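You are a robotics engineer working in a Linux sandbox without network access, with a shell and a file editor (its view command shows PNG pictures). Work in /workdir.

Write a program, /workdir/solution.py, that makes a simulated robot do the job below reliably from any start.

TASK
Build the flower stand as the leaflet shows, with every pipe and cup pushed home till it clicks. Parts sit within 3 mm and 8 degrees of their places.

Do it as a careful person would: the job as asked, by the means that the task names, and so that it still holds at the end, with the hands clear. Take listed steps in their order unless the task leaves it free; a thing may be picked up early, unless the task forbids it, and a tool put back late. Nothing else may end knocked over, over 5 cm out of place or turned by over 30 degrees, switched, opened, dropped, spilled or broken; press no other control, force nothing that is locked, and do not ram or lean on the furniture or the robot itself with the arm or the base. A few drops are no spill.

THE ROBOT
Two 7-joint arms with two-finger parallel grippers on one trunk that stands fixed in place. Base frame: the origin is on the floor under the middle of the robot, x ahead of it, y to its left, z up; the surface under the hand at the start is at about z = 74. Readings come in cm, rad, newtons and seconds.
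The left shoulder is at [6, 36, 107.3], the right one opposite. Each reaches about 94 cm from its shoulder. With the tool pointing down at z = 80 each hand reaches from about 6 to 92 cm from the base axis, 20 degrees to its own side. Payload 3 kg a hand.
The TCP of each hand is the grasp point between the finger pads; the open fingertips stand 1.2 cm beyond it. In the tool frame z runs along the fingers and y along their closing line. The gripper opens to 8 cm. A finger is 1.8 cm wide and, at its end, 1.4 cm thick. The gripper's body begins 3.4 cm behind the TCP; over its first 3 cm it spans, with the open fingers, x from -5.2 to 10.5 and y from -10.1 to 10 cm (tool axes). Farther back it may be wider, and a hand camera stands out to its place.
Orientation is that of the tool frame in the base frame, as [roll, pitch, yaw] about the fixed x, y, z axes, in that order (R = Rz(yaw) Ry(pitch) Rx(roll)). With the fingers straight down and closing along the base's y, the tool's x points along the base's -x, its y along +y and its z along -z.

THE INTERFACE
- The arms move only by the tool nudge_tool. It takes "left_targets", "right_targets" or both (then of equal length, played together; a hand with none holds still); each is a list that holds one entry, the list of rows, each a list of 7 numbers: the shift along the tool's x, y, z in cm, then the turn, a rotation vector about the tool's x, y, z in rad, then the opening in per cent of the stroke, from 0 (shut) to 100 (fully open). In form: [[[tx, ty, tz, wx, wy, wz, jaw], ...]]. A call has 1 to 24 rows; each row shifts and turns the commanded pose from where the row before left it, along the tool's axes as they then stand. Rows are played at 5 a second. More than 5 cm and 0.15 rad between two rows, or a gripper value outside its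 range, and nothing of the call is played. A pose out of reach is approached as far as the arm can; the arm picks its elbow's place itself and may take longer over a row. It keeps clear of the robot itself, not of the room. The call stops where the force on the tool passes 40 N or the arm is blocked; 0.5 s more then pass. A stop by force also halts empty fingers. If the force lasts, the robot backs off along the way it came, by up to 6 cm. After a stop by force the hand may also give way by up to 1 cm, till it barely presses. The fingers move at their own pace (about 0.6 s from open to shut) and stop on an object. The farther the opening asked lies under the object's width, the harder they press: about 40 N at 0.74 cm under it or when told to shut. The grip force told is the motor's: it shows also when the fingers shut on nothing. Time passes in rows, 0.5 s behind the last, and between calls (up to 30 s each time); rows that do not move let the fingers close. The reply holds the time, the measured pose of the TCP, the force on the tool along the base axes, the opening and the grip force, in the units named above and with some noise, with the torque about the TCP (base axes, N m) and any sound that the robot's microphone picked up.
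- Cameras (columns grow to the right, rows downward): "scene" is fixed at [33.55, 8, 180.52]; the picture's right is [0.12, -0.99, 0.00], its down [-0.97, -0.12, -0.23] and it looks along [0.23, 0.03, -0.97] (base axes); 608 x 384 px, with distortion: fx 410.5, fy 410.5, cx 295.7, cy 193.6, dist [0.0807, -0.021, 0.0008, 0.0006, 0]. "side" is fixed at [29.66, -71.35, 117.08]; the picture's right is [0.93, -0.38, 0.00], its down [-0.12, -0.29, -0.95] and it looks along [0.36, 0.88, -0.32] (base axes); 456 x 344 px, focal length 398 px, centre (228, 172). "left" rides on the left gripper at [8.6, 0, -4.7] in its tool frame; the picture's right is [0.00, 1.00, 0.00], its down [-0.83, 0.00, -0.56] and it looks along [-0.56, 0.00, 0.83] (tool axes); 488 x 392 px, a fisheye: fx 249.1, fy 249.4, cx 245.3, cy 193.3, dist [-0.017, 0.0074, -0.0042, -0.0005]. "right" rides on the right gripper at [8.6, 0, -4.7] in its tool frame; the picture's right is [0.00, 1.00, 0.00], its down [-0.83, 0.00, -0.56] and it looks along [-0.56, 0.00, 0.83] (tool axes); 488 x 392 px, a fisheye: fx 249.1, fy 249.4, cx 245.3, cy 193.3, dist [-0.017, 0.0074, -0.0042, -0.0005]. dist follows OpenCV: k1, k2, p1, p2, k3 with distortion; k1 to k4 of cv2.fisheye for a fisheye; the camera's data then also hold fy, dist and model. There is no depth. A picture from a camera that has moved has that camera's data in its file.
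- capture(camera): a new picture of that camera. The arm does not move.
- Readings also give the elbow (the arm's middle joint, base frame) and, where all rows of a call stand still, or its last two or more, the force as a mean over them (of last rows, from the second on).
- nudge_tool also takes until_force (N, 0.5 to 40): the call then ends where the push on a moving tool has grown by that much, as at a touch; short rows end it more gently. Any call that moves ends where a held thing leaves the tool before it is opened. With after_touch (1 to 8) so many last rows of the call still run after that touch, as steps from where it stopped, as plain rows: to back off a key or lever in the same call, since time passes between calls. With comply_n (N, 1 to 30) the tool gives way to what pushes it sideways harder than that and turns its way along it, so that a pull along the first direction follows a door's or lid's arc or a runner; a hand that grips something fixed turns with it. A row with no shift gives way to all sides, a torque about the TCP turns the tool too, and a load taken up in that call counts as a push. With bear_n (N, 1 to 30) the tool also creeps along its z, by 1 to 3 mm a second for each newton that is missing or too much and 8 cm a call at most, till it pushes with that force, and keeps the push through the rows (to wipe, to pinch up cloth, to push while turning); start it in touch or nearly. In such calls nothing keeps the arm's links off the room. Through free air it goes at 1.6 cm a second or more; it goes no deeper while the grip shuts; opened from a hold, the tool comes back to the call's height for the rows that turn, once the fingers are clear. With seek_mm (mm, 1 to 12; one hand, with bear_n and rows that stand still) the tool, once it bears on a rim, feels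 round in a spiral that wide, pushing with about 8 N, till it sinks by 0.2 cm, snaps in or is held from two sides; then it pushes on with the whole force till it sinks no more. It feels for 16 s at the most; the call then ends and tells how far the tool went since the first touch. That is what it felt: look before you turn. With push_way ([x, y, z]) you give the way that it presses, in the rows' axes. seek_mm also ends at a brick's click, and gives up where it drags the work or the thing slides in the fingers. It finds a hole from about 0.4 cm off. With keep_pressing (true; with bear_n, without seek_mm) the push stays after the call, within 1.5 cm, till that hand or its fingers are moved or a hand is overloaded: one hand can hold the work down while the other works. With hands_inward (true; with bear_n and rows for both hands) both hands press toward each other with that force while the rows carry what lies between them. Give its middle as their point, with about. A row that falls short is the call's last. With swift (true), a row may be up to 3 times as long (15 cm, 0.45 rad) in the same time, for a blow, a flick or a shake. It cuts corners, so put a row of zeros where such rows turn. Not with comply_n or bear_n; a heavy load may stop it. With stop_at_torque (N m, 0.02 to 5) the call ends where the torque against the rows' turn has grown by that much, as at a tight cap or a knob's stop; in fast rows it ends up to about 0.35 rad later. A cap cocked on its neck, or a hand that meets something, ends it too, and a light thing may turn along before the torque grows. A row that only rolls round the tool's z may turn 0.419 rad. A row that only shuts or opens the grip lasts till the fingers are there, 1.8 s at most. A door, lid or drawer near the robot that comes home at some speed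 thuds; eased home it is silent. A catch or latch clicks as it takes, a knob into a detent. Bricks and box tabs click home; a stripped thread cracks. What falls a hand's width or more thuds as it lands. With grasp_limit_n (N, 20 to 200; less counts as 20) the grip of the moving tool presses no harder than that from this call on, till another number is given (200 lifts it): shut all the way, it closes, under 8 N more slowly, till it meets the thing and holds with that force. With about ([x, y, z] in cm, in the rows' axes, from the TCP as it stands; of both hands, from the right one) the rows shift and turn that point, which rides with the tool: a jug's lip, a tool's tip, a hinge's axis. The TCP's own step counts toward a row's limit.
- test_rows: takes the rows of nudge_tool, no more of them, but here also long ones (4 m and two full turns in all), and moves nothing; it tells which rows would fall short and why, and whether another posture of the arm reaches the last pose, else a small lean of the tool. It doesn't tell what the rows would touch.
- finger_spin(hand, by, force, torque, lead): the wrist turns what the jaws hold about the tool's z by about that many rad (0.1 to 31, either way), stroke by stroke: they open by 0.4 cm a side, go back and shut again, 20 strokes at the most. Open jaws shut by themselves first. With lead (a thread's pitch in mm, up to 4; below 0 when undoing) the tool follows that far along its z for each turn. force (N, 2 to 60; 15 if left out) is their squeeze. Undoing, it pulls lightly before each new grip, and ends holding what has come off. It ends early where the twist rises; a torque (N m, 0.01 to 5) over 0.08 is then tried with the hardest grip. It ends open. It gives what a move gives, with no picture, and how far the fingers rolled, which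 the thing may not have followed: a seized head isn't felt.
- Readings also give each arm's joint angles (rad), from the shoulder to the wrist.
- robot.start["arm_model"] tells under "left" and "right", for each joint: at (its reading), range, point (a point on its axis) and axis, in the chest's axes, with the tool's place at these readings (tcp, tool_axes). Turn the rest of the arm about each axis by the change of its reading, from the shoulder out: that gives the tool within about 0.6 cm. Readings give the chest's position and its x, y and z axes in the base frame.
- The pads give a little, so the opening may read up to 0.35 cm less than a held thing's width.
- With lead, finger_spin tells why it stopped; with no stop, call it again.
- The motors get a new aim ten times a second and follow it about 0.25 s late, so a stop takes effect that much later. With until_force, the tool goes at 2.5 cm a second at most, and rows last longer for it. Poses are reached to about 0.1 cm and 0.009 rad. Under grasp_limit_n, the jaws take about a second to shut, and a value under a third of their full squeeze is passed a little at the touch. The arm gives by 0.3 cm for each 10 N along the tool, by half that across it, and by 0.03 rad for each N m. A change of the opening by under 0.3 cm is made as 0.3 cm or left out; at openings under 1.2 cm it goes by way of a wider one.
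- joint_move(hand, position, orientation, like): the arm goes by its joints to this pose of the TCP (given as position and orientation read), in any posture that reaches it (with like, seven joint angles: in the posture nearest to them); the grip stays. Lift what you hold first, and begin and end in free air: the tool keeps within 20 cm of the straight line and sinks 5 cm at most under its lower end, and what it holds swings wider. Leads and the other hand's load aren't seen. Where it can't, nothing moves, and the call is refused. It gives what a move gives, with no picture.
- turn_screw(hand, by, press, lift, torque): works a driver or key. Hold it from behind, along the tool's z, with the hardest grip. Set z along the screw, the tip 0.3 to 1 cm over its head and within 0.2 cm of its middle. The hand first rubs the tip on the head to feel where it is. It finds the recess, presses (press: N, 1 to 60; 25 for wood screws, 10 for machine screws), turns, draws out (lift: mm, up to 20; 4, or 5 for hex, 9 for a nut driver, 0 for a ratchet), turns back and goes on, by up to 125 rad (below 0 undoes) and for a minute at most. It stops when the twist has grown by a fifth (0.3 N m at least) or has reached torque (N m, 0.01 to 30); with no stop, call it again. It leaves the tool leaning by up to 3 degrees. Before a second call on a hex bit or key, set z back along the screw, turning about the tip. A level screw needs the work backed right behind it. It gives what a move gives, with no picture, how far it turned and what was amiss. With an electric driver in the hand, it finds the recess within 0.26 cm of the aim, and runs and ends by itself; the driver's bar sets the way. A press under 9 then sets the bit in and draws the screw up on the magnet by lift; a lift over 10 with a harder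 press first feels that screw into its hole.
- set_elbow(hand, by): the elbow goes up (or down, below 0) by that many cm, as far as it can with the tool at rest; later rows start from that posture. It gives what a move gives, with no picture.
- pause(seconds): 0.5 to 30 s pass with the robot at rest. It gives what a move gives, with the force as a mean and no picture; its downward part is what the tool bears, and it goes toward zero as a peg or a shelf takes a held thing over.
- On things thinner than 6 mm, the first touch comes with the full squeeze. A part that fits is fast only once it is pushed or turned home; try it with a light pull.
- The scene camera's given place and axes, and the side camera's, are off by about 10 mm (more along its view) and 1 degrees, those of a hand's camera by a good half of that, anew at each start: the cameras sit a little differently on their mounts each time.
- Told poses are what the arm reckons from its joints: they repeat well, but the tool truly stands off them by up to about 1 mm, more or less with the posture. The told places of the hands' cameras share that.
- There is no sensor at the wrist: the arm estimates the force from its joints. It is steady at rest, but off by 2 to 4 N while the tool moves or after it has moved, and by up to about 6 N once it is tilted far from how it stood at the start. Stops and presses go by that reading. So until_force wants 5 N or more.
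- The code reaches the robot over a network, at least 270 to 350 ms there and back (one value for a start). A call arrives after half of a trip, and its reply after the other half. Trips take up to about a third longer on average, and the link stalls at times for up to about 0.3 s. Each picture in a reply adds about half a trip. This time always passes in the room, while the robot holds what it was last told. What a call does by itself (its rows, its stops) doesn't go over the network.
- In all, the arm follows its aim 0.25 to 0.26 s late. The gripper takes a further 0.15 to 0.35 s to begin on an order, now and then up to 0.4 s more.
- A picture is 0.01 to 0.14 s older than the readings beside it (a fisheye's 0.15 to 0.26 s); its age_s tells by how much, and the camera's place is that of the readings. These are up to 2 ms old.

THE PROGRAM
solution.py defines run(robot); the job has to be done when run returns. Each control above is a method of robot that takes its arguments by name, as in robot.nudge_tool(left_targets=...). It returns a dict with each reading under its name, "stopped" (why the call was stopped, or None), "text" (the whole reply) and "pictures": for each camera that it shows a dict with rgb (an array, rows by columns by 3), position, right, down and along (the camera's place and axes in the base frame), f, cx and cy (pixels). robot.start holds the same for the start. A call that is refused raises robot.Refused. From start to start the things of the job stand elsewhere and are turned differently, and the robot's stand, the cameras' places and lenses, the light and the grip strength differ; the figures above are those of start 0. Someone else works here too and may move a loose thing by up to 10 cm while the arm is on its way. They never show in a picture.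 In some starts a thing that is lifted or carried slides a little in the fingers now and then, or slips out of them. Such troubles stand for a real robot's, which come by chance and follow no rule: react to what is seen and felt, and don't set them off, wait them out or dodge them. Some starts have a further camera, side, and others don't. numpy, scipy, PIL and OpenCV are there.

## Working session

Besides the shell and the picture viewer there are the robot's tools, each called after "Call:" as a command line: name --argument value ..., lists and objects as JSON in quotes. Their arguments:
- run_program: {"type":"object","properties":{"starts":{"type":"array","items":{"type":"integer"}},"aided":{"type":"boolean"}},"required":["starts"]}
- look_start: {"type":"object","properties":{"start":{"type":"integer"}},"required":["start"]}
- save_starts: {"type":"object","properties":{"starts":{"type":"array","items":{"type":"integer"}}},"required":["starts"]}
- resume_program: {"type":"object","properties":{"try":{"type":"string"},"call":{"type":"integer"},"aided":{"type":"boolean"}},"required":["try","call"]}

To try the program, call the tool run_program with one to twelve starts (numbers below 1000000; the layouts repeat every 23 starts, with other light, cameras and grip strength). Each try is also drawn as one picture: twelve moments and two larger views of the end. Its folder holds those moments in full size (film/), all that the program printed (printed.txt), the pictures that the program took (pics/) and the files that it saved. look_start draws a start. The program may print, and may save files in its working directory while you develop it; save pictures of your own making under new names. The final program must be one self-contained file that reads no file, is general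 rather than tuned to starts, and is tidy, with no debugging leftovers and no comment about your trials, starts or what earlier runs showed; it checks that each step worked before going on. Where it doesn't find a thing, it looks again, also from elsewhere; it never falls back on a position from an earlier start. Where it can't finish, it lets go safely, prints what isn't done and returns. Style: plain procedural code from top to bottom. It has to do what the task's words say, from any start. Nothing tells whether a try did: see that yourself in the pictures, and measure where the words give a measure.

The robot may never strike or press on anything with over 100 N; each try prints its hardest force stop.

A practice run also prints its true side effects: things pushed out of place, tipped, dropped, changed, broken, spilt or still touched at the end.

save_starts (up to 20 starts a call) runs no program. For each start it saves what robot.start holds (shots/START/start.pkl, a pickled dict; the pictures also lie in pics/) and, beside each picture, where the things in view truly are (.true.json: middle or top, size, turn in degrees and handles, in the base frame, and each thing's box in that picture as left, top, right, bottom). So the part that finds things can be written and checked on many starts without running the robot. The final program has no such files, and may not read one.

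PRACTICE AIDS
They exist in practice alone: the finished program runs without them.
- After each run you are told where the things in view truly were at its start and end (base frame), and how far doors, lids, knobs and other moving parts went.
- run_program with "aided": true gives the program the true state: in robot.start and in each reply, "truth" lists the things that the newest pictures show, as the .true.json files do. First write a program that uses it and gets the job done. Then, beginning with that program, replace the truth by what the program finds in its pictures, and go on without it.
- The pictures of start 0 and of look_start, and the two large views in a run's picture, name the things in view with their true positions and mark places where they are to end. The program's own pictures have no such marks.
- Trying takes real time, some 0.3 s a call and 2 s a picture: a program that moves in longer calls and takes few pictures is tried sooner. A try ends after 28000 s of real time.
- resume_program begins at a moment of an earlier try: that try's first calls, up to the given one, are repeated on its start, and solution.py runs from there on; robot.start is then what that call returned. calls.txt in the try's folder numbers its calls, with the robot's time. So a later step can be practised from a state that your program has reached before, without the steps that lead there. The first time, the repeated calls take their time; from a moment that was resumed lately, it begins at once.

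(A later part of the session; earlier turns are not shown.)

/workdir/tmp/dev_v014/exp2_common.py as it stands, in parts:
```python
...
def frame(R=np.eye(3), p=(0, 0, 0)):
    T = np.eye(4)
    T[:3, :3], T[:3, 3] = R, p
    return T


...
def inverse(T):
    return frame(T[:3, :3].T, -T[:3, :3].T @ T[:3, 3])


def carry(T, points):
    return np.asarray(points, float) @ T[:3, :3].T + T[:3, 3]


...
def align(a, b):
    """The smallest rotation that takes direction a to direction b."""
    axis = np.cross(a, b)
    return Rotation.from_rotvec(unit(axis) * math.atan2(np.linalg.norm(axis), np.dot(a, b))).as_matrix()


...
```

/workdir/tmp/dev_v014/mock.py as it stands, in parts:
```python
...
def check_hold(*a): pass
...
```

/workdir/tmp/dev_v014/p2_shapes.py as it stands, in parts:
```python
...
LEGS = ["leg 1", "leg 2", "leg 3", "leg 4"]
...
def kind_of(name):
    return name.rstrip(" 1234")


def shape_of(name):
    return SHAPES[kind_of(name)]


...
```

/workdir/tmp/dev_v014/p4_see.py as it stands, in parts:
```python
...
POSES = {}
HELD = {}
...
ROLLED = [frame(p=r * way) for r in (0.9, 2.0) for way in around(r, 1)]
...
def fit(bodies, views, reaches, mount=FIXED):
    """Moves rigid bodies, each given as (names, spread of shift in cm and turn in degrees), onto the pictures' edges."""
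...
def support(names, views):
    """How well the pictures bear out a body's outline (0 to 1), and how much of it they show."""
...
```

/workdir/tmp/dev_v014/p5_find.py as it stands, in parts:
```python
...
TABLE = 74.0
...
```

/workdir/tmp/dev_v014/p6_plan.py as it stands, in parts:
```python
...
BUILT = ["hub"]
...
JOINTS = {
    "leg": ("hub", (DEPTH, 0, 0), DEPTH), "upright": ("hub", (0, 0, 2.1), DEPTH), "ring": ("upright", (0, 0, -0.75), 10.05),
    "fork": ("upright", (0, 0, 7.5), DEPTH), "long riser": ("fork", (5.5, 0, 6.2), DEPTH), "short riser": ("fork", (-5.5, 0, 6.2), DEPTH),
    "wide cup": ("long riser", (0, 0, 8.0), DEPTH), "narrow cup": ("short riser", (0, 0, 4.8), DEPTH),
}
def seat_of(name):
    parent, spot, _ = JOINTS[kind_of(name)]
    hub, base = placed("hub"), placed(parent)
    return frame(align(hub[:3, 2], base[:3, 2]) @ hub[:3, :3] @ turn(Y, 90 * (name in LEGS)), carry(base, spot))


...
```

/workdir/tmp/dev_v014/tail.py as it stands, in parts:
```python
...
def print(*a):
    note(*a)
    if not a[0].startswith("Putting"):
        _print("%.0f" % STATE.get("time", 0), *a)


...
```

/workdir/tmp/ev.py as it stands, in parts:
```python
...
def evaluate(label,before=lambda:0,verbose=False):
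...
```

```bash
cd /workdir; cat dev/p7_move.py; cat tmp/ev.py; cat dev/lib.py
```

```text
# ---------------------------------------------------------------- moving the arms

JAWS = {hand: 8.0 for hand in HANDS}


def require(condition, trouble):
    if not condition:
        raise RuntimeError(trouble)


def take_readings(reply):
    STATE.update(reply)
    STATE["clicks"] += sum("heard" in line and ("snap" in line or "click" in line) for line in reply["text"].splitlines())


def rows_through(hand, poses, step, swing):
    """Rows that lead the tool through the poses at an even pace, none longer than step (cm) or swing (rad)."""
    poses = [tool(hand), *poses]
    moves = [(b[:3, 3] - a[:3, 3], rotvec(a[:3, :3].T @ b[:3, :3])) for a, b in zip(poses, poses[1:])]
    marks = np.cumsum([0] + [max(np.linalg.norm(shift) / step, np.linalg.norm(spin) / swing, 1e-6) for shift, spin in moves])
    rows, last = [], poses[0]
    for share in np.interp(np.linspace(0, marks[-1], math.ceil(marks[-1]) + 1)[1:], marks, np.arange(len(marks))):
        i = min(int(share), len(moves) - 1)
        pose = shifted(poses[i] @ twist(np.r_[0, 0, 0, moves[i][1] * (share - i)]), moves[i][0] * (share - i))
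        change, last = inverse(last) @ pose, pose
        rows.append([*change[:3, 3].tolist(), *rotvec(change[:3, :3]).tolist(), JAWS[hand] / 0.08])
    return rows


def play(robot, hand, rows, until_force=None):
    """Plays rows. Tells whether they ended early at the force asked; any other stop is a trouble."""
    for i in range(0, len(rows), 24):
        options = {"until_force": until_force} if until_force else {}
        take_readings(robot.nudge_tool(**{hand + "_targets": [rows[i:i + 24]]}, **options))
        if STATE["stopped"]:
            require(until_force and "as was asked" in STATE["stopped"], "the %s arm %s" % (hand, STATE["stopped"]))
            return True
    return False


def still(hand):
    return [[0.0] * 6 + [JAWS[hand] / 0.08]]


def move(robot, hand, goal, step=1.5, until_force=None):
    return play(robot, hand, rows_through(hand, [goal], step, 0.06) + still(hand), until_force)


def set_jaws(robot, hand, opening):
    JAWS[hand] = min(float(opening), 8.0)
    play(robot, hand, still(hand) * 2)


def in_reach(robot, hand, poses):
    coarse = max(1.0, len(rows_through(hand, poses, 6, 0.2)) / 23)
    return "fall short" not in robot.test_rows(**{hand + "_targets": [rows_through(hand, poses, 6 * coarse, 0.2 * coarse)]})["text"]


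def travel(robot, hand, goal):
    """Takes the tool to the goal by a way that keeps the arm and its load clear of everything known."""
    q_goal, reached = solve_joints(hand, goal[None])
    require(reached[0], "a pose is out of the %s arm's reach" % hand)
    width = max(STATE[hand + "_gripper_width"], JAWS[hand])
    for poses in itertools.islice(find_way(hand, goal, q_goal[0], width), 12):
        if in_reach(robot, hand, poses):
            play(robot, hand, rows_through(hand, poses, 3.5, 0.13) + still(hand))
            require(near(tool(hand), goal, 1.5, 5), "the %s arm fell short" % hand)
            return
    require(False, "the %s arm has no clear way" % hand)


def down(yaw, pitch=0):
    return turn(Z, yaw) @ np.diag([-1.0, 1.0, -1.0]) @ turn(Y, pitch)


def park(robot, hand):
    """Takes an empty hand out of the other's way, to its own side."""
    side = np.sign(ARMS[hand]["points"][0, 1])
    goal = frame(down(20 * side), [42, 56 * side, 104])
    if not load_of(hand) and not near(tool(hand), goal, 1.5, 5):
        travel(robot, hand, goal)


def look(robot, hand):
    return make_view(hand, robot.capture(camera=hand)["pictures"][hand], STATE)


def look_at(robot, hand, target, distance):
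    """A view of a spot from about above it, from the nearest pose that is free."""
    out = target - ARMS[hand]["points"][0]
    azimuth, poses, costs = math.degrees(math.atan2(out[1], out[0])), [], []
    for yaw, pitch, back, farther in itertools.product((0, -35, 35), (14, 4, -6, -16), (0, 6, 12, 20), (0, 7, 14)):
        R = down(0.7 * azimuth + yaw, pitch)
        eye = target - back * unit(out * [1, 1, 0]) - (distance + farther) * R @ MOUNTS[hand][:3, 2]
        poses.append(frame(R, eye - R @ MOUNTS[hand][:3, 3]))
        costs.append(abs(yaw) / 70 + (14 - pitch) / 30 + back / 8 + farther / 8)
    costs = costs + pose_costs(hand, np.array(poses), 8.0, obstacles(arm=other(hand)), least=4)[0]
    require(np.isfinite(costs.min()), "the %s hand finds no place to look from" % hand)
    JAWS[hand] = 8.0
    travel(robot, hand, poses[costs.argmin()])
    return look(robot, hand)
exec(open('/workdir/dev/lib.py').read())
import os
def note(*a): pass
def require(*a): pass
def tr(l,k):
    T=l['truth']; T=T['things'] if isinstance(T,dict) else T or []
    t=[t for t in T if NAME.get(t['name'])==kind_of(k)]
    return min(t,key=lambda t:math.dist(t['centre'],carry(placed(k),middle_of(k)))) if t else None
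if not os.path.exists('/workdir/tmp/cases.pkl'):
    C=[]; last=None
    for r in pickle.load(open('/workdir/tmp/ins.pkl','rb')):
        if not r['probes'] or r['run'][-3:] in('126','137','119') and r['name'] not in LEGS+['upright','ring']: continue
        if last!=r['run']: L=load_views(r['run']); last=r['run']; print(last,L[14]['poses']['board'][2,3].round(2),round(angle(L[14]['poses']['board'][:3,2],Z),2))
        if L[r['n']]['truth']: C.append((r,L[r['n']],L[r['n']+1]))
    pickle.dump(C,open('/workdir/tmp/cases.pkl','wb'))
C=pickle.load(open('/workdir/tmp/cases.pkl','rb')); read_arms(pickle.load(open('/workdir/runs/014_start164/start.pkl','rb')))
C=[c for i,c in enumerate(C) if c[0]['name'] not in LEGS or i%3==0]
def evaluate(label,before=lambda:0,verbose=False):
    E={}
    for r,a,b in C:
        name=r['name']; par=JOINTS[kind_of(name)][0]; restore(a); h=a['hand']; before()
        va=view_of(a); sight_seat(h,name,[va]); STATE.update(b['state']); sight_seat(h,name,[va,view_of(b)])
        d=unit((placed(name)[:3,3]-(tool(h)@MOUNTS[h])[:3,3])*[1,1,0]); B=np.array([d,np.cross(Z,d),Z]); s,t=tr(b,name),tr(b,par)
        if s and t:
            e=[*(B@(carry(placed(name),middle_of(name))-s['centre'])),*(B@(carry(placed(par),middle_of(par))-t['centre'])),angle(placed(name)[:3,2],Z)-s['tilt'],angle(seat_of(name)[:3,2],Z) if name not in LEGS else 0]
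            E.setdefault('leg' if name in LEGS else 'pipe' if name in('upright','long riser','short riser') else 'cup' if 'cup' in name else name,[]).append(e)
            if verbose and (np.abs(np.array(e[:3])-e[3:6]).max()>.25 or abs(e[6])>3): print('   ',r['run'],r['n'],name,round(r['ang']),np.array(e))
    print(label)
    for k,e in E.items():
        e=np.array(e); rel=e[:,:3]-e[:,3:6]; rms=lambda x:np.sqrt((x**2).mean(0))
        print('  %-5s %2d part'%(k,len(e)),e[:,:3].mean(0),e[:,:3].std(0),'par',e[:,3:6].mean(0),e[:,3:6].std(0),'rel',rms(rel),'tilt %.1f seat %.1f'%(rms(e[:,6]),rms(e[:,7])),flush=True)
if __name__=='__main__': evaluate('now')
import sys,pickle,json,glob,time

for f in sorted(glob.glob('/workdir/dev/p[0-9]_*.py')): exec(compile(open(f).read(),f,'exec'))
np.set_printoptions(precision=2,suppress=True,linewidth=170)
def load(run):
    L=pickle.load(open('/workdir/runs/%s/log.pkl'%run,'rb'))
    return [make_view(l[1],l[3]['pictures'][l[1]],l[2]) for l in L],L
def virtual(view,target,up,size,px):
    c=camera_of(view)[:3,3]; a=unit(target-c); r=unit(np.cross(a,up)); d=np.cross(a,r)
    g=(np.arange(px)-(px-1)/2)*size/px
    im=sample(view['lens']['rgb'].astype(np.float32),project(view,target+g[None,:,None]*r+g[:,None,None]*d),cv2.INTER_CUBIC)
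    def to(Q):
        Q=np.asarray(Q)-c; Q=Q/(Q@a)[:,None]*np.linalg.norm(target-c)
        return np.stack([Q@r,Q@d],-1)*px/size+(px-1)/2
    return np.clip(im,0,255).astype(np.uint8),to
def tile(out,fn,cols):
    while len(out)%cols: out.append(out[0]*0)
    cv2.imwrite(fn,np.vstack([np.hstack(out[i:i+cols]) for i in range(0,len(out),cols)])[...,::-1])
def closeup(v,nm,size,px=400,gain=1.3):
    P,N=visible_edges(v,nm); T=pose_in(v,nm); c=carry(T,shape_of(nm)['creases'][:,:3]); P=carry(T,P)
    im,to=virtual(v,(c.max(0)+c.min(0))/2,camera_of(v)[:3,1],size,px); im=cv2.convertScaleAbs(im,alpha=gain)
    for u in to(P): cv2.circle(im,tuple(np.round(u*8).astype(int)),8,(255,0,0),-1,cv2.LINE_AA,3)
    return im
def overlay(v,scale=1.5,names=None):
    im=cv2.resize(v['lens']['rgb'],None,fx=scale,fy=scale,interpolation=cv2.INTER_CUBIC)
    m=cv2.resize((v['free']<100).astype(np.uint8),im.shape[1::-1]); im[cv2.Canny(m*255,50,100)>0]=(0,0,255)
    for nm in names or POSES:
        P,N=visible_edges(v,nm)
        if len(P):
            for u in project(v,carry(pose_in(v,nm),P)): cv2.circle(im,tuple(np.round(((u+.5)*scale-.5)*8).astype(int)),5,(255,0,0),-1,cv2.LINE_AA,3)
    return im
def lying(c,az,tilt,half):
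    R=turn(Z,az)@turn(Y,tilt); return frame(R,np.array(c)-R@Z*half)
def mounts():
    return ' '.join('%s %s %s'%(h[0],MOUNTS[h][:3,3]-NOMINAL_MOUNT[:3,3],np.degrees(rotvec(NOMINAL_MOUNT[:3,:3].T@MOUNTS[h][:3,:3]))) for h in HANDS)
def truth(s):
    T={}
    for f in sorted(glob.glob(f'/workdir/shots/{s%23}/pics/*.true.json')):
        for t in json.load(open(f))['things']: T[(t['name'],tuple(t['centre']))]=t
    return list(T.values())
RUNS={s:('009' if s<12 else '010')+'_start%d'%s for s in range(23)}
NAME={'five-way pipe hub':'hub','iron ring weight':'ring','stand leg':'leg','grey upright pipe':'upright','pipe fork':'fork','long thick riser':'long riser','short thin riser':'short riser','wide flower cup':'wide cup','narrow flower cup':'narrow cup','drilled wooden block':'block','pipe work board':'board','notched wooden rest':'rest'}
def reset():
    POSES.clear(); HELD.clear()
    for h in HANDS: MOUNTS[h]=NOMINAL_MOUNT.copy()
def true_of(s):
    T={}
    for t in truth(s):
        if t['name'] in NAME: T[NAME[t['name']]]=t
    return T
def load_views(run):
    L=[]
    with open('/workdir/runs/%s/views.pkl'%run,'rb') as f:
        while True:
            try: L.append(pickle.load(f))
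            except EOFError: break
    read_arms(pickle.load(open('/workdir/runs/%s/start.pkl'%run,'rb')))
    return L
def restore(l):
    for d,k in ((POSES,'poses'),(HELD,'held'),(MOUNTS,'mounts'),(CASTS,'casts'),(SITE,'site'),(STATE,'state')): d.clear(); d.update(l[k])
    BUILT[:]=l['built']
def view_of(l):
    return make_view(l['hand'],dict(l['picture'],rgb=cv2.imdecode(l['picture']['rgb'],1)),l['state'])
```

```bash
cd /workdir; export OMP_NUM_THREADS=1; cat > tmp/ev0.py <<'E'
import sys; sys.argv=['x']
src=open('/workdir/tmp/ev.py').read().replace("if __name__=='__main__': evaluate('now')","")
exec(src)
print(len(C))
evaluate('now',verbose=True)
E
time python3 tmp/ev0.py
```

```text
146
    011_start2 52 upright 89 [ 0.07 -0.06  0.05  0.04 -0.01  0.03 -3.05  0.2 ]
    011_start2 70 short riser 96 [-0.31  0.03 -0.04 -0.04 -0.02  0.01  8.46  0.27]
    011_start7 84 ring 8 [ 0.08  0.02 -0.14  0.06 -0.05  0.13  1.31  0.62]
    012_start116 49 upright 3 [-0.02  0.08 -0.19 -0.1   0.07  0.49  0.63  1.47]
    012_start116 53 ring 11 [-0.06  0.1  -0.17 -0.13  0.07  0.62 -1.31  0.69]
    012_start116 71 short riser 87 [  9.93  23.76 -10.75   0.04   0.04   0.03  66.37   0.5 ]
    012_start120 96 ring 7 [ 0.02  0.01 -0.09 -0.13 -0.1   0.59  0.35  0.52]
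    012_start120 106 long riser 50 [ 0.13 -0.08 -0.05 -0.27  0.02  0.2   1.24  0.18]
    012_start131 46 upright 61 [ 0.2  -0.03 -0.03 -0.11  0.03  0.04  1.22  0.44]
    012_start137 45 leg 4 74 [ 0.05  0.04 -0.05  0.01  0.06  0.24  0.09  0.  ]
    013_start127 85 ring 8 [ 0.02  0.03 -0.12 -0.    0.01  0.24  0.97  0.87]
    013_start127 99 short riser 69 [ 0.25 -0.03 -0.05  0.03  0.08 -0.04 -3.58  0.33]
    013_start135 67 ring 8 [ 0.02  0.04 -0.16 -0.05 -0.02  0.14 -0.28  0.89]
    014_start163 69 ring 13 [ 0.08  0.06 -0.22 -0.09  0.    0.48 -0.55  0.53]
    014_start164 53 ring 13 [-0.04  0.02 -0.11 -0.16 -0.02  0.57 -0.86  0.67]
    014_start170 123 short riser 74 [ 0.21 -0.06 -0.02 -0.07 -0.02  0.07  0.3   0.27]
    014_start170 129 wide cup 66 [-0.07  0.06  0.05  0.09  0.09 -0.21  1.84  0.26]
    014_start172 55 upright 93 [ 0.16 -0.01 -0.05 -0.09  0.04  0.04 -2.74  0.66]
    014_start172 77 upright 72 [ 0.06  0.    0.03 -0.36  0.    0.19  0.19  0.71]
    014_start178 57 ring 14 [ 0.1  -0.02 -0.21 -0.06 -0.06  0.43 -1.21  0.38]
    014_start179 55 ring 13 [-0.01  0.02 -0.22 -0.02 -0.08  0.41  1.82  0.73]
    014_start179 71 short riser 62 [ 0.13 -0.08 -0.05 -0.18 -0.03  0.08 -1.32  0.6 ]
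    014_start182 71 ring 11 [ 0.01  0.1  -0.12 -0.14 -0.02  0.38 -2.28  0.4 ]
    014_start183 70 upright 64 [ 0.2   0.    0.08  0.07  0.02  0.   -5.89  0.32]
now
  leg   29 part [-0.01  0.02  0.04] [0.04 0.04 0.05] par [0.02 0.02 0.  ] [0.05 0.07 0.1 ] rel [0.06 0.05 0.11] tilt 1.0 seat 0.0
  pipe  52 part [ 0.27  0.46 -0.23] [1.36 3.26 1.47] par [ 0.01  0.01 -0.  ] [0.13 0.06 0.11] rel [1.38 3.29 1.5 ] tilt 9.4 seat 0.8
  ring  21 part [ 0.    0.02 -0.15] [0.05 0.05 0.04] par [-0.04 -0.02  0.21] [0.08 0.06 0.22] rel [0.09 0.08 0.42] tilt 1.3 seat 0.7
  fork  17 part [-0.08 -0.01  0.01] [0.08 0.06 0.09] par [-0.03 -0.01 -0.04] [0.06 0.06 0.07] rel [0.09 0.08 0.09] tilt 0.5 seat 0.6
  cup   27 part [0.02 0.   0.  ] [0.06 0.05 0.05] par [-0.01 -0.01 -0.06] [0.09 0.05 0.08] rel [0.11 0.05 0.11] tilt 0.6 seat 0.4
real	1m35.093s
user	1m34.042s
sys	0m0.269s
```

```bash
cd /workdir; export OMP_NUM_THREADS=1; cat > tmp/ev1.py <<'E'
import sys; which=sys.argv[1]
src=open('/workdir/tmp/ev.py').read().replace("if __name__=='__main__': evaluate('now')","")
exec(src)
C=[c for c in C if not (c[0]['run']=='012_start116' and c[0]['n']==71)]
old_track=track
def tight_track(names, views, spread, nudges=()):
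    believed = {name: POSES[name] for name in names}
    fit([(names, np.array(spread)*K)], views, [4, 3, 2, 2])
    best, best_share, margin = {name: POSES[name] for name in names}, support(names, views)[0], M
    for n,nudge in enumerate([np.eye(4), *nudges]):
        POSES.update({name: nudge @ believed[name] for name in names})
        fit([(names, spread)], views, [10, 8, 6, 4, 3, 3, 2, 2])
        share = support(names, views)[0]
        if share > (best_share + M if n==0 else max(best_share + 0.06, 0.42)):
            best, best_share = {name: POSES[name] for name in names}, share
        if best_share > (0.8 if len(names) == 1 else 0.5):
            break
    POSES.update(best)
    return best_share
def level():
    if 'hub' not in HELD and len(BUILT)>4:
        hub=POSES['hub']
        POSES['hub']=frame(align(hub[:3,2],Z)@hub[:3,:3],[*hub[:2,3],TABLE+2.6])
        for name in BUILT[1:]:
            if name in LEGS: POSES[name]=POSES['hub']@inverse(hub)@POSES[name]
            else:
                seat,pose=seat_of(name),POSES[name]
                POSES[name]=frame(align(pose[:3, 2], seat[:3, 2]) @ pose[:3, :3], seat[:3, 3])
old_seat=sight_seat
def seat2(hand, name, views):
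    parent = JOINTS[kind_of(name)][0]
    check_hold(hand, name, views[-1])
    level()
    if support(BUILT, views)[1] > 40:
        share = track(BUILT, views, [0.3, 0.3, 0.3, 3, 3, 3] if "hub" in HELD else S1, ROLLED[:8])
        if parent != "hub":
            fit([([parent], S2)], views, [3, 2, 2, 2])
if which=='a':
    evaluate('base')
    track=tight_track; K=.15; M=.03; evaluate('tight .15 .03',verbose=True)
    K=.3; evaluate('tight .3 .03')
else:
    sight_seat=seat2
    S1=[0.4,0.4,0.02,0.05,0.05,1.5]; S2=[0.1, 0.1, 0.02, 0.2, 0.2, 0.7]; evaluate('level',verbose=True)
    S1=[0.4,0.4,0.005,0.02,0.02,1.5]; S2=[0.05, 0.05, 0.005, 0.1, 0.1, 0.7]; evaluate('level hard')
    track=tight_track; K=.15; M=.03; evaluate('level hard + tight')
E
(python3 tmp/ev1.py a > tmp/b1.txt &  python3 tmp/ev1.py b > tmp/b2.txt; wait); cat tmp/b1.txt tmp/b2.txt
```

```text
base
  leg   29 part [-0.01  0.02  0.04] [0.04 0.04 0.05] par [0.02 0.02 0.  ] [0.05 0.07 0.1 ] rel [0.06 0.05 0.11] tilt 1.0 seat 0.0
  pipe  51 part [ 0.08 -0.   -0.03] [0.11 0.05 0.05] par [ 0.01  0.01 -0.  ] [0.13 0.06 0.11] rel [0.16 0.06 0.13] tilt 1.9 seat 0.8
  ring  21 part [ 0.    0.02 -0.15] [0.05 0.05 0.04] par [-0.04 -0.02  0.21] [0.08 0.06 0.22] rel [0.09 0.08 0.42] tilt 1.3 seat 0.7
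  fork  17 part [-0.08 -0.01  0.01] [0.08 0.06 0.09] par [-0.03 -0.01 -0.04] [0.06 0.06 0.07] rel [0.09 0.08 0.09] tilt 0.5 seat 0.6
  cup   27 part [0.02 0.   0.  ] [0.06 0.05 0.05] par [-0.01 -0.01 -0.06] [0.09 0.05 0.08] rel [0.11 0.05 0.11] tilt 0.6 seat 0.4
    011_start2 52 upright 89 [ 0.   -0.05  0.06  0.03 -0.01  0.03 -3.44  0.15]
    011_start2 70 short riser 96 [ 0.28  0.03  0.05 -0.03 -0.02  0.01  3.96  0.33]
    012_start116 49 upright 3 [-0.02  0.05 -0.15 -0.11  0.07  0.46  0.31  1.38]
    012_start116 53 ring 11 [-0.06  0.09 -0.14 -0.12  0.07  0.57 -0.94  0.77]
    012_start116 57 fork 31 [-0.01 -0.03 -0.   -0.1  -0.11  0.3   0.12  0.82]
    012_start120 96 ring 7 [ 0.03 -0.   -0.05 -0.12 -0.1   0.59  0.78  0.52]
    012_start120 106 long riser 50 [ 0.05 -0.08 -0.05 -0.27  0.02  0.2   0.34  0.19]
    012_start120 115 wide cup 53 [ 0.11  0.03 -0.07 -0.15  0.09  0.02 -0.9   0.11]
    012_start137 45 leg 4 74 [ 0.06  0.02 -0.07 -0.04  0.04  0.29 -0.05  0.  ]
    012_start137 60 ring 11 [ 0.03 -0.   -0.13  0.15 -0.26  0.06 -0.39  2.08]
    014_start163 69 ring 13 [ 0.07  0.07 -0.11 -0.1   0.01  0.49 -0.04  0.54]
    014_start164 49 upright 61 [ 0.07 -0.   -0.07 -0.26 -0.    0.22 -0.22  0.75]
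    014_start164 53 ring 13 [-0.05  0.03 -0.06 -0.12 -0.02  0.41 -0.71  0.62]
    014_start170 123 short riser 74 [ 0.19 -0.04 -0.04 -0.06 -0.02  0.07  3.6   0.3 ]
    014_start172 77 upright 72 [ 0.1   0.02 -0.   -0.41  0.03  0.26  1.07  0.68]
    014_start178 57 ring 14 [ 0.1  -0.02 -0.19 -0.01 -0.08  0.23 -1.37  0.49]
    014_start179 55 ring 13 [-0.02  0.03 -0.18 -0.02 -0.06  0.21  0.82  0.66]
    014_start179 71 short riser 62 [ 0.19 -0.07 -0.05 -0.18 -0.03  0.08 -2.43  0.63]
    014_start182 71 ring 11 [ 0.    0.11 -0.11 -0.13 -0.02  0.28 -2.02  0.57]
    014_start183 70 upright 64 [ 0.17  0.01  0.02  0.09  0.02 -0.02 -3.74  0.73]
tight .15 .03
  leg   29 part [ 0.    0.02 -0.01] [0.04 0.04 0.06] par [-0.01  0.01  0.03] [0.05 0.07 0.1 ] rel [0.05 0.05 0.11] tilt 0.7 seat 0.0
  pipe  51 part [ 0.06  0.   -0.03] [0.08 0.04 0.05] par [-0.    0.01  0.  ] [0.13 0.05 0.1 ] rel [0.15 0.05 0.13] tilt 1.5 seat 0.8
  ring  21 part [-0.    0.02 -0.12] [0.05 0.04 0.04] par [-0.03 -0.03  0.13] [0.07 0.07 0.21] rel [0.07 0.09 0.33] tilt 1.2 seat 0.7
  fork  17 part [-0.02 -0.01 -0.02] [0.07 0.05 0.06] par [-0.04 -0.01 -0.02] [0.07 0.06 0.1 ] rel [0.07 0.06 0.1 ] tilt 0.5 seat 0.5
  cup   27 part [ 0.05  0.   -0.01] [0.07 0.05 0.05] par [-0.01 -0.01 -0.06] [0.07 0.06 0.07] rel [0.11 0.05 0.11] tilt 0.8 seat 0.4
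tight .3 .03
  leg   29 part [-0.    0.02 -0.  ] [0.04 0.04 0.05] par [-0.    0.02  0.02] [0.05 0.07 0.1 ] rel [0.05 0.05 0.1 ] tilt 0.6 seat 0.0
  pipe  51 part [ 0.04  0.   -0.03] [0.13 0.04 0.05] par [0.   0.01 0.  ] [0.12 0.06 0.1 ] rel [0.17 0.05 0.13] tilt 2.7 seat 0.8
  ring  21 part [-0.    0.02 -0.13] [0.05 0.04 0.03] par [-0.03 -0.03  0.14] [0.08 0.07 0.22] rel [0.08 0.09 0.35] tilt 1.3 seat 0.7
  fork  17 part [-0.03 -0.01 -0.01] [0.07 0.06 0.06] par [-0.04 -0.01 -0.03] [0.06 0.06 0.1 ] rel [0.06 0.06 0.09] tilt 0.6 seat 0.5
  cup   27 part [ 0.04  0.   -0.01] [0.06 0.05 0.05] par [-0.01 -0.01 -0.06] [0.08 0.06 0.07] rel [0.09 0.05 0.1 ] tilt 0.7 seat 0.4
    011_start2 52 upright 89 [ 0.07 -0.06  0.05  0.04 -0.01  0.03 -3.07  0.03]
    011_start2 70 short riser 96 [-0.31  0.03 -0.04  0.04 -0.05 -0.05  8.49  0.06]
    012_start116 57 fork 31 [-0.2   0.08  0.27  0.03 -0.07 -0.06  0.78  0.14]
    012_start120 96 ring 7 [ 0.02  0.01 -0.09 -0.   -0.24 -0.05  0.35  0.02]
    012_start131 46 upright 61 [ 0.2  -0.03 -0.03 -0.08  0.03  0.01  1.25  0.04]
    012_start137 45 leg 4 74 [ 0.05  0.04 -0.05  0.01  0.06  0.24  0.09  0.  ]
    013_start127 99 short riser 69 [ 0.25 -0.03 -0.05  0.06  0.06 -0.07 -3.57  0.11]
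    014_start183 70 upright 64 [ 0.2   0.    0.08  0.08  0.02  0.01 -5.89  0.02]
level
  leg   29 part [-0.01  0.02  0.04] [0.04 0.04 0.05] par [0.02 0.02 0.  ] [0.05 0.07 0.1 ] rel [0.06 0.05 0.11] tilt 1.0 seat 0.0
  pipe  51 part [ 0.08 -0.   -0.03] [0.11 0.05 0.05] par [ 0.05  0.   -0.04] [0.11 0.06 0.05] rel [0.13 0.06 0.08] tilt 2.0 seat 0.1
  ring  21 part [ 0.    0.02 -0.15] [0.05 0.05 0.04] par [-0.01 -0.02 -0.04] [0.05 0.06 0.01] rel [0.04 0.08 0.11] tilt 1.3 seat 0.0
  fork  17 part [-0.08 -0.01  0.01] [0.08 0.06 0.09] par [-0.03  0.   -0.06] [0.05 0.05 0.01] rel [0.09 0.07 0.11] tilt 0.5 seat 0.1
  cup   27 part [0.02 0.   0.  ] [0.06 0.05 0.05] par [ 0.01 -0.01 -0.09] [0.06 0.06 0.03] rel [0.08 0.06 0.1 ] tilt 0.6 seat 0.1
level hard
  leg   29 part [-0.01  0.02  0.04] [0.04 0.04 0.05] par [0.02 0.02 0.  ] [0.05 0.07 0.1 ] rel [0.06 0.05 0.11] tilt 1.0 seat 0.0
  pipe  51 part [ 0.08 -0.   -0.03] [0.11 0.05 0.05] par [ 0.06  0.   -0.05] [0.11 0.06 0.06] rel [0.13 0.06 0.09] tilt 2.0 seat 0.0
  ring  21 part [ 0.    0.02 -0.15] [0.05 0.05 0.04] par [-0.01 -0.02 -0.05] [0.05 0.06 0.  ] rel [0.04 0.08 0.11] tilt 1.3 seat 0.0
  fork  17 part [-0.08 -0.01  0.01] [0.08 0.06 0.09] par [-0.02  0.   -0.05] [0.06 0.05 0.  ] rel [0.1  0.07 0.11] tilt 0.5 seat 0.0
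  cup   27 part [ 0.03  0.   -0.  ] [0.06 0.05 0.05] par [ 0.02 -0.01 -0.1 ] [0.08 0.06 0.  ] rel [0.09 0.05 0.11] tilt 0.8 seat 0.0
level hard + tight
  leg   29 part [ 0.    0.02 -0.01] [0.04 0.04 0.06] par [-0.01  0.01  0.03] [0.05 0.07 0.1 ] rel [0.05 0.05 0.11] tilt 0.7 seat 0.0
  pipe  51 part [ 0.06  0.   -0.03] [0.08 0.04 0.05] par [ 0.05  0.   -0.05] [0.1  0.05 0.06] rel [0.11 0.05 0.09] tilt 1.5 seat 0.0
  ring  21 part [-0.    0.02 -0.12] [0.05 0.04 0.04] par [-0.01 -0.02 -0.05] [0.06 0.05 0.  ] rel [0.05 0.07 0.08] tilt 1.2 seat 0.0
  fork  17 part [-0.02 -0.   -0.01] [0.07 0.05 0.07] par [-0.03  0.   -0.05] [0.05 0.05 0.  ] rel [0.06 0.06 0.08] tilt 0.5 seat 0.0
  cup   27 part [ 0.05  0.   -0.01] [0.06 0.05 0.05] par [ 0.02 -0.01 -0.1 ] [0.08 0.06 0.  ] rel [0.09 0.06 0.1 ] tilt 0.8 seat 0.0
```

```bash
cd /workdir; for d in runs/01[1-4]_*; do awk -v d=$(basename $d) '/ push /{n++; last=$0; if ($NF==0) {z++; print d, $0}} END{print d, "pushes", n, "no click", z}' $d/notes.txt; done 2>/dev/null | head -90
```

```text
011_start0  710 v69 push fork 1.8 0
011_start0 pushes 7 no click 1
011_start2  336 v37 push leg 2 15.25 0
011_start2  397 v43 push leg 3 7.18 0
011_start2  627 v63 push fork 3.0 0
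011_start2  709 v71 push short riser 2.4 0
011_start2  714 v71 push short riser 2.69 0
011_start2  718 v71 push short riser 28.09 0
011_start2 pushes 13 no click 6
011_start7  819 v91 push fork 0.7 0
011_start7 pushes 11 no click 1
012_start116 pushes 10 no click 
012_start118 pushes 4 no click 
012_start120 pushes 10 no click 
012_start124 pushes 7 no click 
012_start126 pushes 10 no click 
012_start131 pushes 10 no click 
012_start133 pushes 4 no click 
012_start137 pushes 5 no click 
013_start119 1017 v118 push long riser 1.49 0
013_start119 1021 v118 push long riser 0.8 0
013_start119 1026 v118 push long riser 3.7 0
013_start119 pushes 13 no click 3
013_start127 pushes 10 no click 
013_start135 pushes 10 no click 
013_start136 pushes  no click 
014_start163  742 v77 push fork 1.9 0
014_start163 pushes 11 no click 1
014_start164 pushes 10 no click 
014_start170 pushes 10 no click 
014_start172  615 v61 push upright 3.38 0
014_start172  619 v61 push upright 5.76 0
014_start172  623 v61 push upright 6.86 0
014_start172 pushes 13 no click 3
014_start178 pushes 10 no click 
014_start179 pushes 10 no click 
014_start182  778 v79 push fork 1.08 0
014_start182 pushes 10 no click 1
014_start183  721 v74 push upright 2.3 0
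014_start183  724 v74 push upright 0.2 0
014_start183  728 v74 push upright 3.3 0
014_start183 pushes 13 no click 3
```

```bash
cd /workdir; grep -h "Setback" runs/01[2-4]_*/notes.txt | sed 's/^ *[0-9]* v[0-9]* //' | cut -c1-110 | sort | uniq -c | sort -rn; grep -B12 -A3 "met something on its way in" runs/014_start183/notes.txt | cut -c1-260
```

```text
      6 Setback: the upright is not where it was.
      5 Setback: the upright is not in sight.
      5 Setback: the fork is not where it was.
      4 Setback: the upright has shifted in the fingers.
      4 Setback: the stand is not where it was.
      4 Setback: the short riser has shifted in the fingers.
      4 Setback: the fingers missed the narrow cup.
      3 Setback: the left arm stopped in row 4 (left hand): the held thing left the tool; the commanded pose is now th
      2 Setback: the hub or the block is not in sight.
      2 Setback: the hub is not where it was.
      2 Setback: the fingers met something beside the ring.
      2 Setback: the fingers met something beside the hub.
      1 Setback: the wide cup is not where it was.
      1 Setback: the upright cannot be taken.
      1 Setback: the ring does not go in.
      1 Setback: the right arm stopped in row 8 (right hand): the held thing left the tool; the commanded pose is now 
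      1 Setback: the right arm stopped in row 6 (right hand): the held thing left the tool; the commanded pose is now 
      1 Setback: the right arm stopped in row 5 (right hand): the held thing left the tool; the commanded pose is now 
      1 Setback: the right arm stopped in row 4 (right hand): the held thing left the tool; the commanded pose is now 
      1 Setback: the long riser is not where it was.
      1 Setback: the long riser does not go in.
      1 Setback: the long riser cannot be taken.
      1 Setback: the leg 4 met something on its way in.
      1 Setback: the leg 1 met something on its way in.
      1 Setback: the left arm stopped in row 8 (left hand): the held thing left the tool; the commanded pose is now th
      1 Setback: the left arm stopped in row 7 (left hand): the held thing left the tool; the commanded pose is now th
      1 Setback: the left arm stopped in row 5 (left hand): the held thing left the tool; the commanded pose is now th
      1 Setback: the fingers missed the wide cup.
 219 v23 pick hub right 0.96 [55.61 -2.53 76.84] 11.76 [55.65 -2.5  77.37] 12.0
 232 v24 confirm hub 0.71 [ 0.34  0.04 -0.01]
 237 v25 confirm hub 0.68 [-0.03 -0.05  0.05]
 237 v25 pick correction hub [ 0.    0.06 -0.09]
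 243 v25 pick leg 1 left 1.09 [48.98 22.95 77.09] 30.59 [61.57  7.81 77.39] 31.38
 247 v26 confirm leg 1 0.74 [ 0.03  0.04 -0.06]
 247 v26 neighbour leg 2 0.7
 247 v26 neighbour leg 3 0.64
 253 v27 confirm leg 1 0.76 [-0.02 -0.02  0.05]
 253 v27 pick correction leg 1 [-0.01  0.09 -0.  ]
 262 v28 hold leg 1 0.97 [-0.06 -0.07 -0.02] [ 0.13 -0.45 -0.23]
 262 v28 seat leg 1 0.54 [  0.54 188.  ] [57.83  1.55 76.91] [-0.15  0.09 -0.05]
 266 v28 Setback: the leg 1 met something on its way in.
 335 v40 again block 0.72 hub 0.55 leg 1 0.59 leg 2 0.59 leg 3 0.52 leg 4 0.52 wide cup 0.60 narrow cup 0.61 ring 0.75 upright 0.49 fork 0.53 long riser 0.49 short riser 0.49
 335 v40 found upright 0.5 [ 45.93 -36.62  76.04] 85.9
 335 v40 found long riser 0.5 [ 58.88 -48.11  75.15] 86.38
```

```bash
cd /workdir; grep -v neighbour runs/014_start183/notes.txt | awk '$1>=660 && $1<=830' | cut -c1-220; echo; grep -v neighbour runs/013_start119/notes.txt | awk '$1>=970 && $1<=1100' | cut -c1-220; echo;  awk '$1>=258 && $1<=275' runs/014_start183/moves.txt; awk '$1>=700 && $1<=735' runs/014_start183/moves.txt
```

```text
 669 v68 confirm upright 0.74 [ 0.04  0.65 -0.02]
 674 v69 confirm upright 0.76 [-0.04 -0.01  0.07]
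 674 v69 pick correction upright [ 0.17 -0.01 -0.09]
 686 v70 hold upright 0.66 [-0.45  0.01  0.18] [-0.49  8.6   0.38]
 686 v70 seat upright 0.64 [  0.58 146.  ] [56.85 -0.63 78.65] [-0.06 -0.03 -0.2 ]
 690 v71 hold upright 0.63 [ 0.02 -0.   -0.02] [-0.08 -0.56  0.11]
 690 v71 seat upright 0.64 [  0.55 341.  ] [56.85 -0.65 78.69] [-0.   -0.02  0.04]
 693 v71 aim upright [0.02 0.   2.35] 0.14
 695 v71 probe upright [ 0.05 -0.02  1.88] [ 1.1 -0.3  3.8] [-0.5 -0.2  2.3]
 697 v72 hold upright 0.62 [ 0.04 -0.01 -0.02] [ 0.04 -0.79 -0.05]
 697 v72 seat upright 0.64 [  0.55 338.  ] [56.85 -0.65 78.68] [-0.    0.   -0.01]
 699 v72 aim upright [0.08 0.02 2.28] 0.29
 702 v72 probe upright [ 0.3  -0.03  1.91] [0.  1.3 2.5] [1.6 1.4 2.4]
 704 v73 hold upright 0.65 [ 0.06 -0.01 -0.  ] [ 0.07 -0.54 -0.08]
 704 v73 seat upright 0.64 [  0.53 341.  ] [56.84 -0.67 78.67] [-0.01 -0.02 -0.01]
 706 v73 aim upright [-0.18 -0.03  2.31] 0.15
 709 v73 probe upright [-0.16  0.02  1.88] [0.9 1.1 3.7] [0.8 0.5 2.7]
 710 v74 hold upright 0.6 [ 0.   -0.01  0.01] [ 0.09  0.14 -0.1 ]
 710 v74 seat upright 0.65 [  0.55 341.  ] [56.84 -0.65 78.67] [ 0.    0.02 -0.01]
 713 v74 aim upright [0.04 0.08 2.35] 0.25
 718 v74 probe upright [0.05 0.17 0.99] [0.  0.2 3.3] [-0.2  0.7  2.6]
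 721 v74 push upright 2.3 0
 724 v74 push upright 0.2 0
 728 v74 push upright 3.3 0
 732 v74 pick upright left 0.28 [56.86 -0.66 87.22] 0.13 [56.86 -0.66 87.22] 0.13
 739 v75 confirm upright 0.51 [-0.09  0.24  0.03]
 744 v76 confirm upright 0.53 [ 0.13 -0.05  0.13]
 744 v76 pick correction upright [ 0.12 -0.02 -0.15]
 747 v76 askew -29.64
 747 v76   TEXT nudge_tool heard: snap
 751 v76 push upright 0.2 1
 754 v76 pick ring left 1.93 [52.17 40.16 75.77] 48.45 [57.07 -0.52 79.85] 47.09
 769 v77 confirm ring 0.8 [ 0.02 -0.1   0.18]
 773 v78 confirm ring 0.77 [-0.01  0.   -0.05]
 773 v78 pick correction ring [ 0.    0.02 -0.03]
 783 v79 hold ring 0.74 [ 0.05  0.05 -0.11] [ 0.19 -1.23  0.22]
 783 v79 seat ring 0.59 [ 0.33 64.  ] [56.88 -0.54 77.98] [0.03 0.11 0.07]
 786 v80 hold ring 0.75 [ 0.    0.   -0.02] [ 0.08 -0.62  0.09]
 786 v80 seat ring 0.57 [  0.47 148.  ] [56.96 -0.53 78.03] [0.08 0.01 0.05]
 789 v80 aim ring [-0.08 -0.06 10.58] 0.23
 804 v80 probe ring [0.04 0.1  0.13] [ 1.1 -0.4 -0.5] [0.7 1.5 1.1]
 810 v80 pick fork right 2.15 [ 64.99 -16.41  77.14] 46.14 [60.53  3.82 93.41] 45.02
 821 v81 confirm fork 0.68 [ 0.01  0.05 -0.16]
 826 v82 confirm fork 0.65 [ 0.02 -0.02  0.06]
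 826 v82 pick correction fork [ 0.07  0.   -0.06]

 970 v114 askew -0.8
 971 v114   TEXT nudge_tool heard: snap
 975 v114 push fork 2.71 1
 979 v114 pick long riser right 1.21 [ 48.86 -38.35  75.95] 50.45 [ 56.45   3.75 101.31] 44.89
 988 v115 confirm long riser 0.92 [-0.04  0.01 -0.  ]
 992 v116 confirm long riser 0.92 [-0.    0.01 -0.01]
 992 v116 pick correction long riser [ 0.01 -0.    0.02]
1005 v117 hold long riser 0.82 [-0.3  -0.01  0.16] [ 0.24  4.26 -0.26]
1005 v117 seat long riser 0.82 [ 0.82 67.  ] [56.05  3.91 92.44] [ 0.09 -0.07  0.08]
1008 v118 hold long riser 0.79 [ 0.04 -0.01 -0.03] [ 0.08 -1.13 -0.09]
1008 v118 seat long riser 0.73 [  0.74 162.  ] [56.11  3.86 92.55] [ 0.06 -0.05  0.1 ]
1011 v118 aim long riser [-0.03  0.08  2.3 ] 0.16
1014 v118 probe long riser [-0.01  0.04  0.58] [-2.1 -1.5  1.9] [-1.2 -0.2  1.3]
1017 v118 push long riser 1.49 0
1021 v118 push long riser 0.8 0
1026 v118 push long riser 3.7 0
1030 v118 pick long riser right 0.3 [ 56.17   3.9  101.6 ] 0.41 [ 56.17   3.9  101.6 ] 0.41
1034 v119 confirm long riser 0.64 [-0.01  0.13  0.18]
1038 v120 confirm long riser 0.6 [ 0.01 -0.04 -0.05]
1038 v120 pick correction long riser [-0.02 -0.06  0.03]
1040 v120 askew -29.69
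1040 v120   TEXT nudge_tool heard: snap
1044 v120 push long riser 2.6 1
1048 v120 pick short riser right 2.35 [ 62.08 -37.37  75.87] 23.73 [67.46  3.74 98.15] 59.99
1054 v121 confirm short riser 0.88 [-0.09  0.07  0.1 ]
1059 v122 confirm short riser 0.66 [-0.01 -0.09 -0.05]
1059 v122 pick correction short riser [-0.09 -0.04  0.05]
1070 v123 hold short riser 0.8 [ 0.06 -0.02 -0.05] [-0.03 -0.04  0.04]
1070 v123 seat short riser 0.69 [  0.69 163.  ] [67.02  3.96 92.47] [-0.09 -0.27 -0.01]
1073 v124 hold short riser 0.85 [-0.01 -0.    0.  ] [-0.04  0.08  0.07]
1073 v124 seat short riser 0.67 [  0.63 337.  ] [67.08  3.82 92.52] [ 0.06 -0.14  0.05]
1076 v124 aim short riser [-0.    0.05  2.27] 0.23
1079 v124 probe short riser [-0.    0.08  0.15] [-1.7 -0.4  2.5] [-2.3 -1.4  1.4]
1079 v124   TEXT nudge_tool heard: snap
1082 v124 push short riser 1.49 1
1086 v124 pick wide cup right 0.36 [46.09 19.89 79.65] 0.96 [ 56.13   4.   105.38] 0.25
1094 v125 confirm wide cup 0.67 [ 0.06 -0.05  0.1 ]
1098 v126 confirm wide cup 0.6 [-0.02  0.07 -0.03]
1098 v126 pick correction wide cup [0.02 0.02 0.01]

258.7 l rows 6 uf None  p [49.0, 22.92, 84.12] F [-0.9, 0.2, 1.4] w 1.88 q [0.17 0.19 0.06 2.53 1.04 0.54 0.86]
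262.2 l rows 8 uf None  p [62.98, 10.22, 81.46] F [-1.6, 1.1, 2.4] w 1.88 q [0.24 0.67 0.08 1.8  0.63 0.89 0.9 ]
266.1 l rows 11 uf 10 STOP p [62.93, 10.28, 77.17] F [-1.8, 0.0, 2.7] w 1.88 q [0.23 0.77 0.09 1.76 0.65 0.87 0.86]
267.5 l rows 3 uf None  p [62.93, 10.28, 77.17] F [-1.8, 0.0, 2.5] w 1.88 q [0.23 0.77 0.09 1.76 0.65 0.87 0.86]
268.9 l rows 3 uf None  p [62.93, 10.26, 80.24] F [-1.2, 0.0, 0.7] w 1.88 q [0.23 0.7  0.09 1.78 0.64 0.9  0.88]
272.6 l rows 9 uf None  p [48.96, 23.0, 84.07] F [-1.9, 0.4, 2.2] w 1.88 q [0.16 0.19 0.07 2.53 1.04 0.54 0.86]
701.9 l rows 10 uf 7 STOP p [58.15, -0.21, 88.84] F [0.0, 1.3, 2.5] w 2.64 q [-0.28  1.14  1.01  1.42 -0.12  1.42 -1.98]
703.5 l rows 4 uf None  p [58.05, -0.17, 89.87] F [0.5, 0.7, 1.6] w 2.64 q [-0.29  1.12  1.02  1.42 -0.12  1.43 -1.98]
706.1 l rows 4 uf 10  p [57.74, -0.03, 89.24] F [0.8, 0.5, 2.7] w 2.64 q [-0.29  1.12  1.01  1.44 -0.13  1.42 -1.98]
708.6 l rows 11 uf 7 STOP p [57.82, -0.02, 88.81] F [0.9, 1.1, 3.7] w 2.64 q [-0.28  1.13  1.01  1.43 -0.13  1.42 -1.99]
710.3 l rows 4 uf None  p [57.8, 0.01, 89.93] F [1.9, 1.2, 2.5] w 2.64 q [-0.29  1.11  1.02  1.44 -0.12  1.43 -1.98]
712.8 l rows 4 uf 10  p [57.98, 0.0, 89.27] F [-0.2, 0.7, 2.6] w 2.64 q [-0.28  1.12  1.01  1.43 -0.12  1.42 -1.99]
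715.9 l rows 11 uf 7  p [58.05, 0.06, 88.17] F [0.4, 1.6, 3.6] w 2.64 q [-0.28  1.13  1.    1.43 -0.13  1.4  -2.  ]
717.5 l rows 6 uf 7 STOP p [58.02, 0.08, 87.91] F [0.0, 0.2, 3.3] w 2.64 q [-0.28  1.14  1.    1.44 -0.13  1.4  -2.  ]
720.6 l rows 22 uf 21.299279473436545 STOP p [58.13, 0.06, 87.79] F [1.0, -0.4, 4.9] w 2.64 q [-0.28  1.14  1.    1.43 -0.13  1.4  -2.  ]
724.1 l rows 22 uf 25.696803348850413 STOP p [58.14, 0.11, 87.73] F [1.9, 0.0, 2.8] w 2.64 q [-0.28  1.14  1.    1.43 -0.13  1.4  -2.  ]
728.2 l rows 22 uf 33.795125842848286 STOP p [58.17, 0.09, 87.66] F [1.0, 0.9, 5.9] w 2.64 q [-0.27  1.14  0.99  1.42 -0.12  1.4  -2.  ]
729.9 l rows 2 uf None  p [58.03, 0.09, 87.57] F [-0.1, 0.6, 3.3] w 4.14 q [-0.28  1.14  0.99  1.43 -0.13  1.4  -2.  ]
731.9 l rows 6 uf None  p [58.02, 0.08, 94.61] F [-1.5, 1.4, 1.9] w 4.14 q [-0.31  1.04  1.05  1.44 -0.08  1.47 -1.95]
```

```bash
cd /workdir; export OMP_NUM_THREADS=1; python3 - <<'E'
s=open('tmp/ev1.py').read()
s=s[:s.index("if which=='a':")]
s=s.replace("if share > (best_share + M if n==0 else max(best_share + 0.06, 0.42)):","jump=np.linalg.norm(carry(POSES[names[0]]-best[names[0]],shape_of(names[0])['skin'][::50]),axis=1).max()\n        if share > (best_share + M+J*min(jump,2) if n==0 else max(best_share + 0.06+J*min(jump,2), 0.42)):")
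s+='''
C=[c for c in C if c[0]['name'] in ('upright','long riser','short riser','wide cup','narrow cup')]
sight_seat=seat2; track=tight_track
S1=[0.4,0.4,0.02,0.05,0.05,1.5]; S2=[0.1, 0.1, 0.02, 0.2, 0.2, 0.7]
fe=find_edges
def biased(view,points,normals,reach):
    m,c,p=fe(view,points,normals,reach); return m+B,c,p
find_edges=biased
if which=='a':
    B=0;K=.15;M=.03;J=0.; evaluate('K .15 J0')
    B=0;K=.05;M=.03;J=0.04; evaluate('K .05 J.04',verbose=True)
    B=0;K=.02;M=.05;J=0.05; evaluate('K .02 M.05 J.05')
else:
    B=.25;K=.15;M=.03;J=0.04; evaluate('B .25 K .15 J.04',verbose=True)
    B=-.25;K=.15;M=.03;J=0.04; evaluate('B -.25 K .15 J.04')
    B=.25;K=.05;M=.03;J=0.04; evaluate('B .25 K .05 J.04')
'''
open('tmp/ev2.py','w').write(s)
E
(python3 tmp/ev2.py a > tmp/b1.txt &  python3 tmp/ev2.py b > tmp/b2.txt; wait); cat tmp/b1.txt tmp/b2.txt
```

```text
K .15 J0
  pipe  51 part [ 0.06  0.   -0.03] [0.08 0.04 0.05] par [ 0.05  0.   -0.05] [0.1  0.06 0.05] rel [0.1  0.05 0.08] tilt 1.5 seat 0.1
  cup   27 part [ 0.05  0.   -0.01] [0.06 0.05 0.05] par [ 0.01 -0.01 -0.09] [0.06 0.06 0.02] rel [0.09 0.06 0.09] tilt 0.8 seat 0.1
    011_start2 52 upright 89 [-0.   -0.05  0.06  0.05 -0.01  0.01 -3.47  0.  ]
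    012_start131 46 upright 61 [ 0.18 -0.03 -0.06 -0.09  0.03  0.01  0.24  0.  ]
    012_start137 52 upright 57 [ 0.01  0.07 -0.02  0.31 -0.01  0.01  1.87  0.  ]
    014_start163 92 wide cup 67 [ 0.2  -0.04  0.03 -0.07 -0.03 -0.1  -0.14  0.08]
    014_start164 68 short riser 88 [ 0.19  0.02  0.18  0.12  0.02 -0.07 -7.27  0.15]
    014_start172 55 upright 93 [ 0.18 -0.   -0.03 -0.1   0.03  0.01 -1.84  0.  ]
    014_start183 70 upright 64 [ 0.16  0.01  0.02  0.06  0.02  0.01 -3.68  0.  ]
K .05 J.04
  pipe  51 part [ 0.07  0.   -0.02] [0.08 0.04 0.06] par [ 0.05  0.   -0.05] [0.1  0.06 0.05] rel [0.12 0.05 0.08] tilt 1.6 seat 0.1
  cup   27 part [ 0.06 -0.   -0.01] [0.06 0.06 0.06] par [ 0.01 -0.01 -0.09] [0.07 0.06 0.02] rel [0.1  0.06 0.1 ] tilt 0.5 seat 0.1
K .02 M.05 J.05
  pipe  51 part [ 0.05  0.   -0.03] [0.08 0.05 0.06] par [ 0.05  0.   -0.05] [0.1  0.06 0.05] rel [0.11 0.06 0.09] tilt 1.7 seat 0.1
  cup   27 part [ 0.06 -0.   -0.01] [0.08 0.06 0.06] par [ 0.01 -0.01 -0.1 ] [0.07 0.06 0.02] rel [0.11 0.06 0.1 ] tilt 0.5 seat 0.1
    011_start2 52 upright 89 [-0.04 -0.05  0.05  0.05 -0.01  0.02 -3.44  0.  ]
    012_start137 52 upright 57 [ 0.    0.07 -0.03  0.28 -0.01  0.01  1.97  0.  ]
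    014_start164 68 short riser 88 [ 0.16  0.03  0.18  0.1   0.03 -0.05 -7.28  0.12]
    014_start170 123 short riser 74 [ 0.18 -0.04 -0.04  0.13 -0.02 -0.09  3.54  0.02]
B .25 K .15 J.04
  pipe  51 part [ 0.02  0.   -0.03] [0.08 0.04 0.06] par [ 0.04  0.   -0.04] [0.1  0.06 0.05] rel [0.11 0.05 0.09] tilt 1.7 seat 0.1
  cup   27 part [ 0.03  0.   -0.01] [0.06 0.05 0.05] par [ 0.01 -0.01 -0.09] [0.06 0.06 0.03] rel [0.08 0.06 0.09] tilt 0.5 seat 0.1
B -.25 K .15 J.04
  pipe  51 part [ 0.1  -0.   -0.03] [0.08 0.05 0.06] par [ 0.05  0.   -0.05] [0.1  0.06 0.05] rel [0.12 0.05 0.09] tilt 1.7 seat 0.1
  cup   27 part [ 0.09 -0.   -0.01] [0.07 0.06 0.06] par [ 0.02 -0.01 -0.1 ] [0.08 0.06 0.01] rel [0.12 0.05 0.1 ] tilt 0.5 seat 0.1
B .25 K .05 J.04
  pipe  51 part [ 0.02 -0.   -0.03] [0.08 0.05 0.06] par [ 0.04  0.   -0.04] [0.11 0.06 0.05] rel [0.11 0.06 0.08] tilt 1.6 seat 0.1
  cup   27 part [ 0.02 -0.   -0.  ] [0.07 0.05 0.06] par [ 0.   -0.01 -0.09] [0.06 0.06 0.03] rel [0.09 0.06 0.1 ] tilt 0.6 seat 0.1
```

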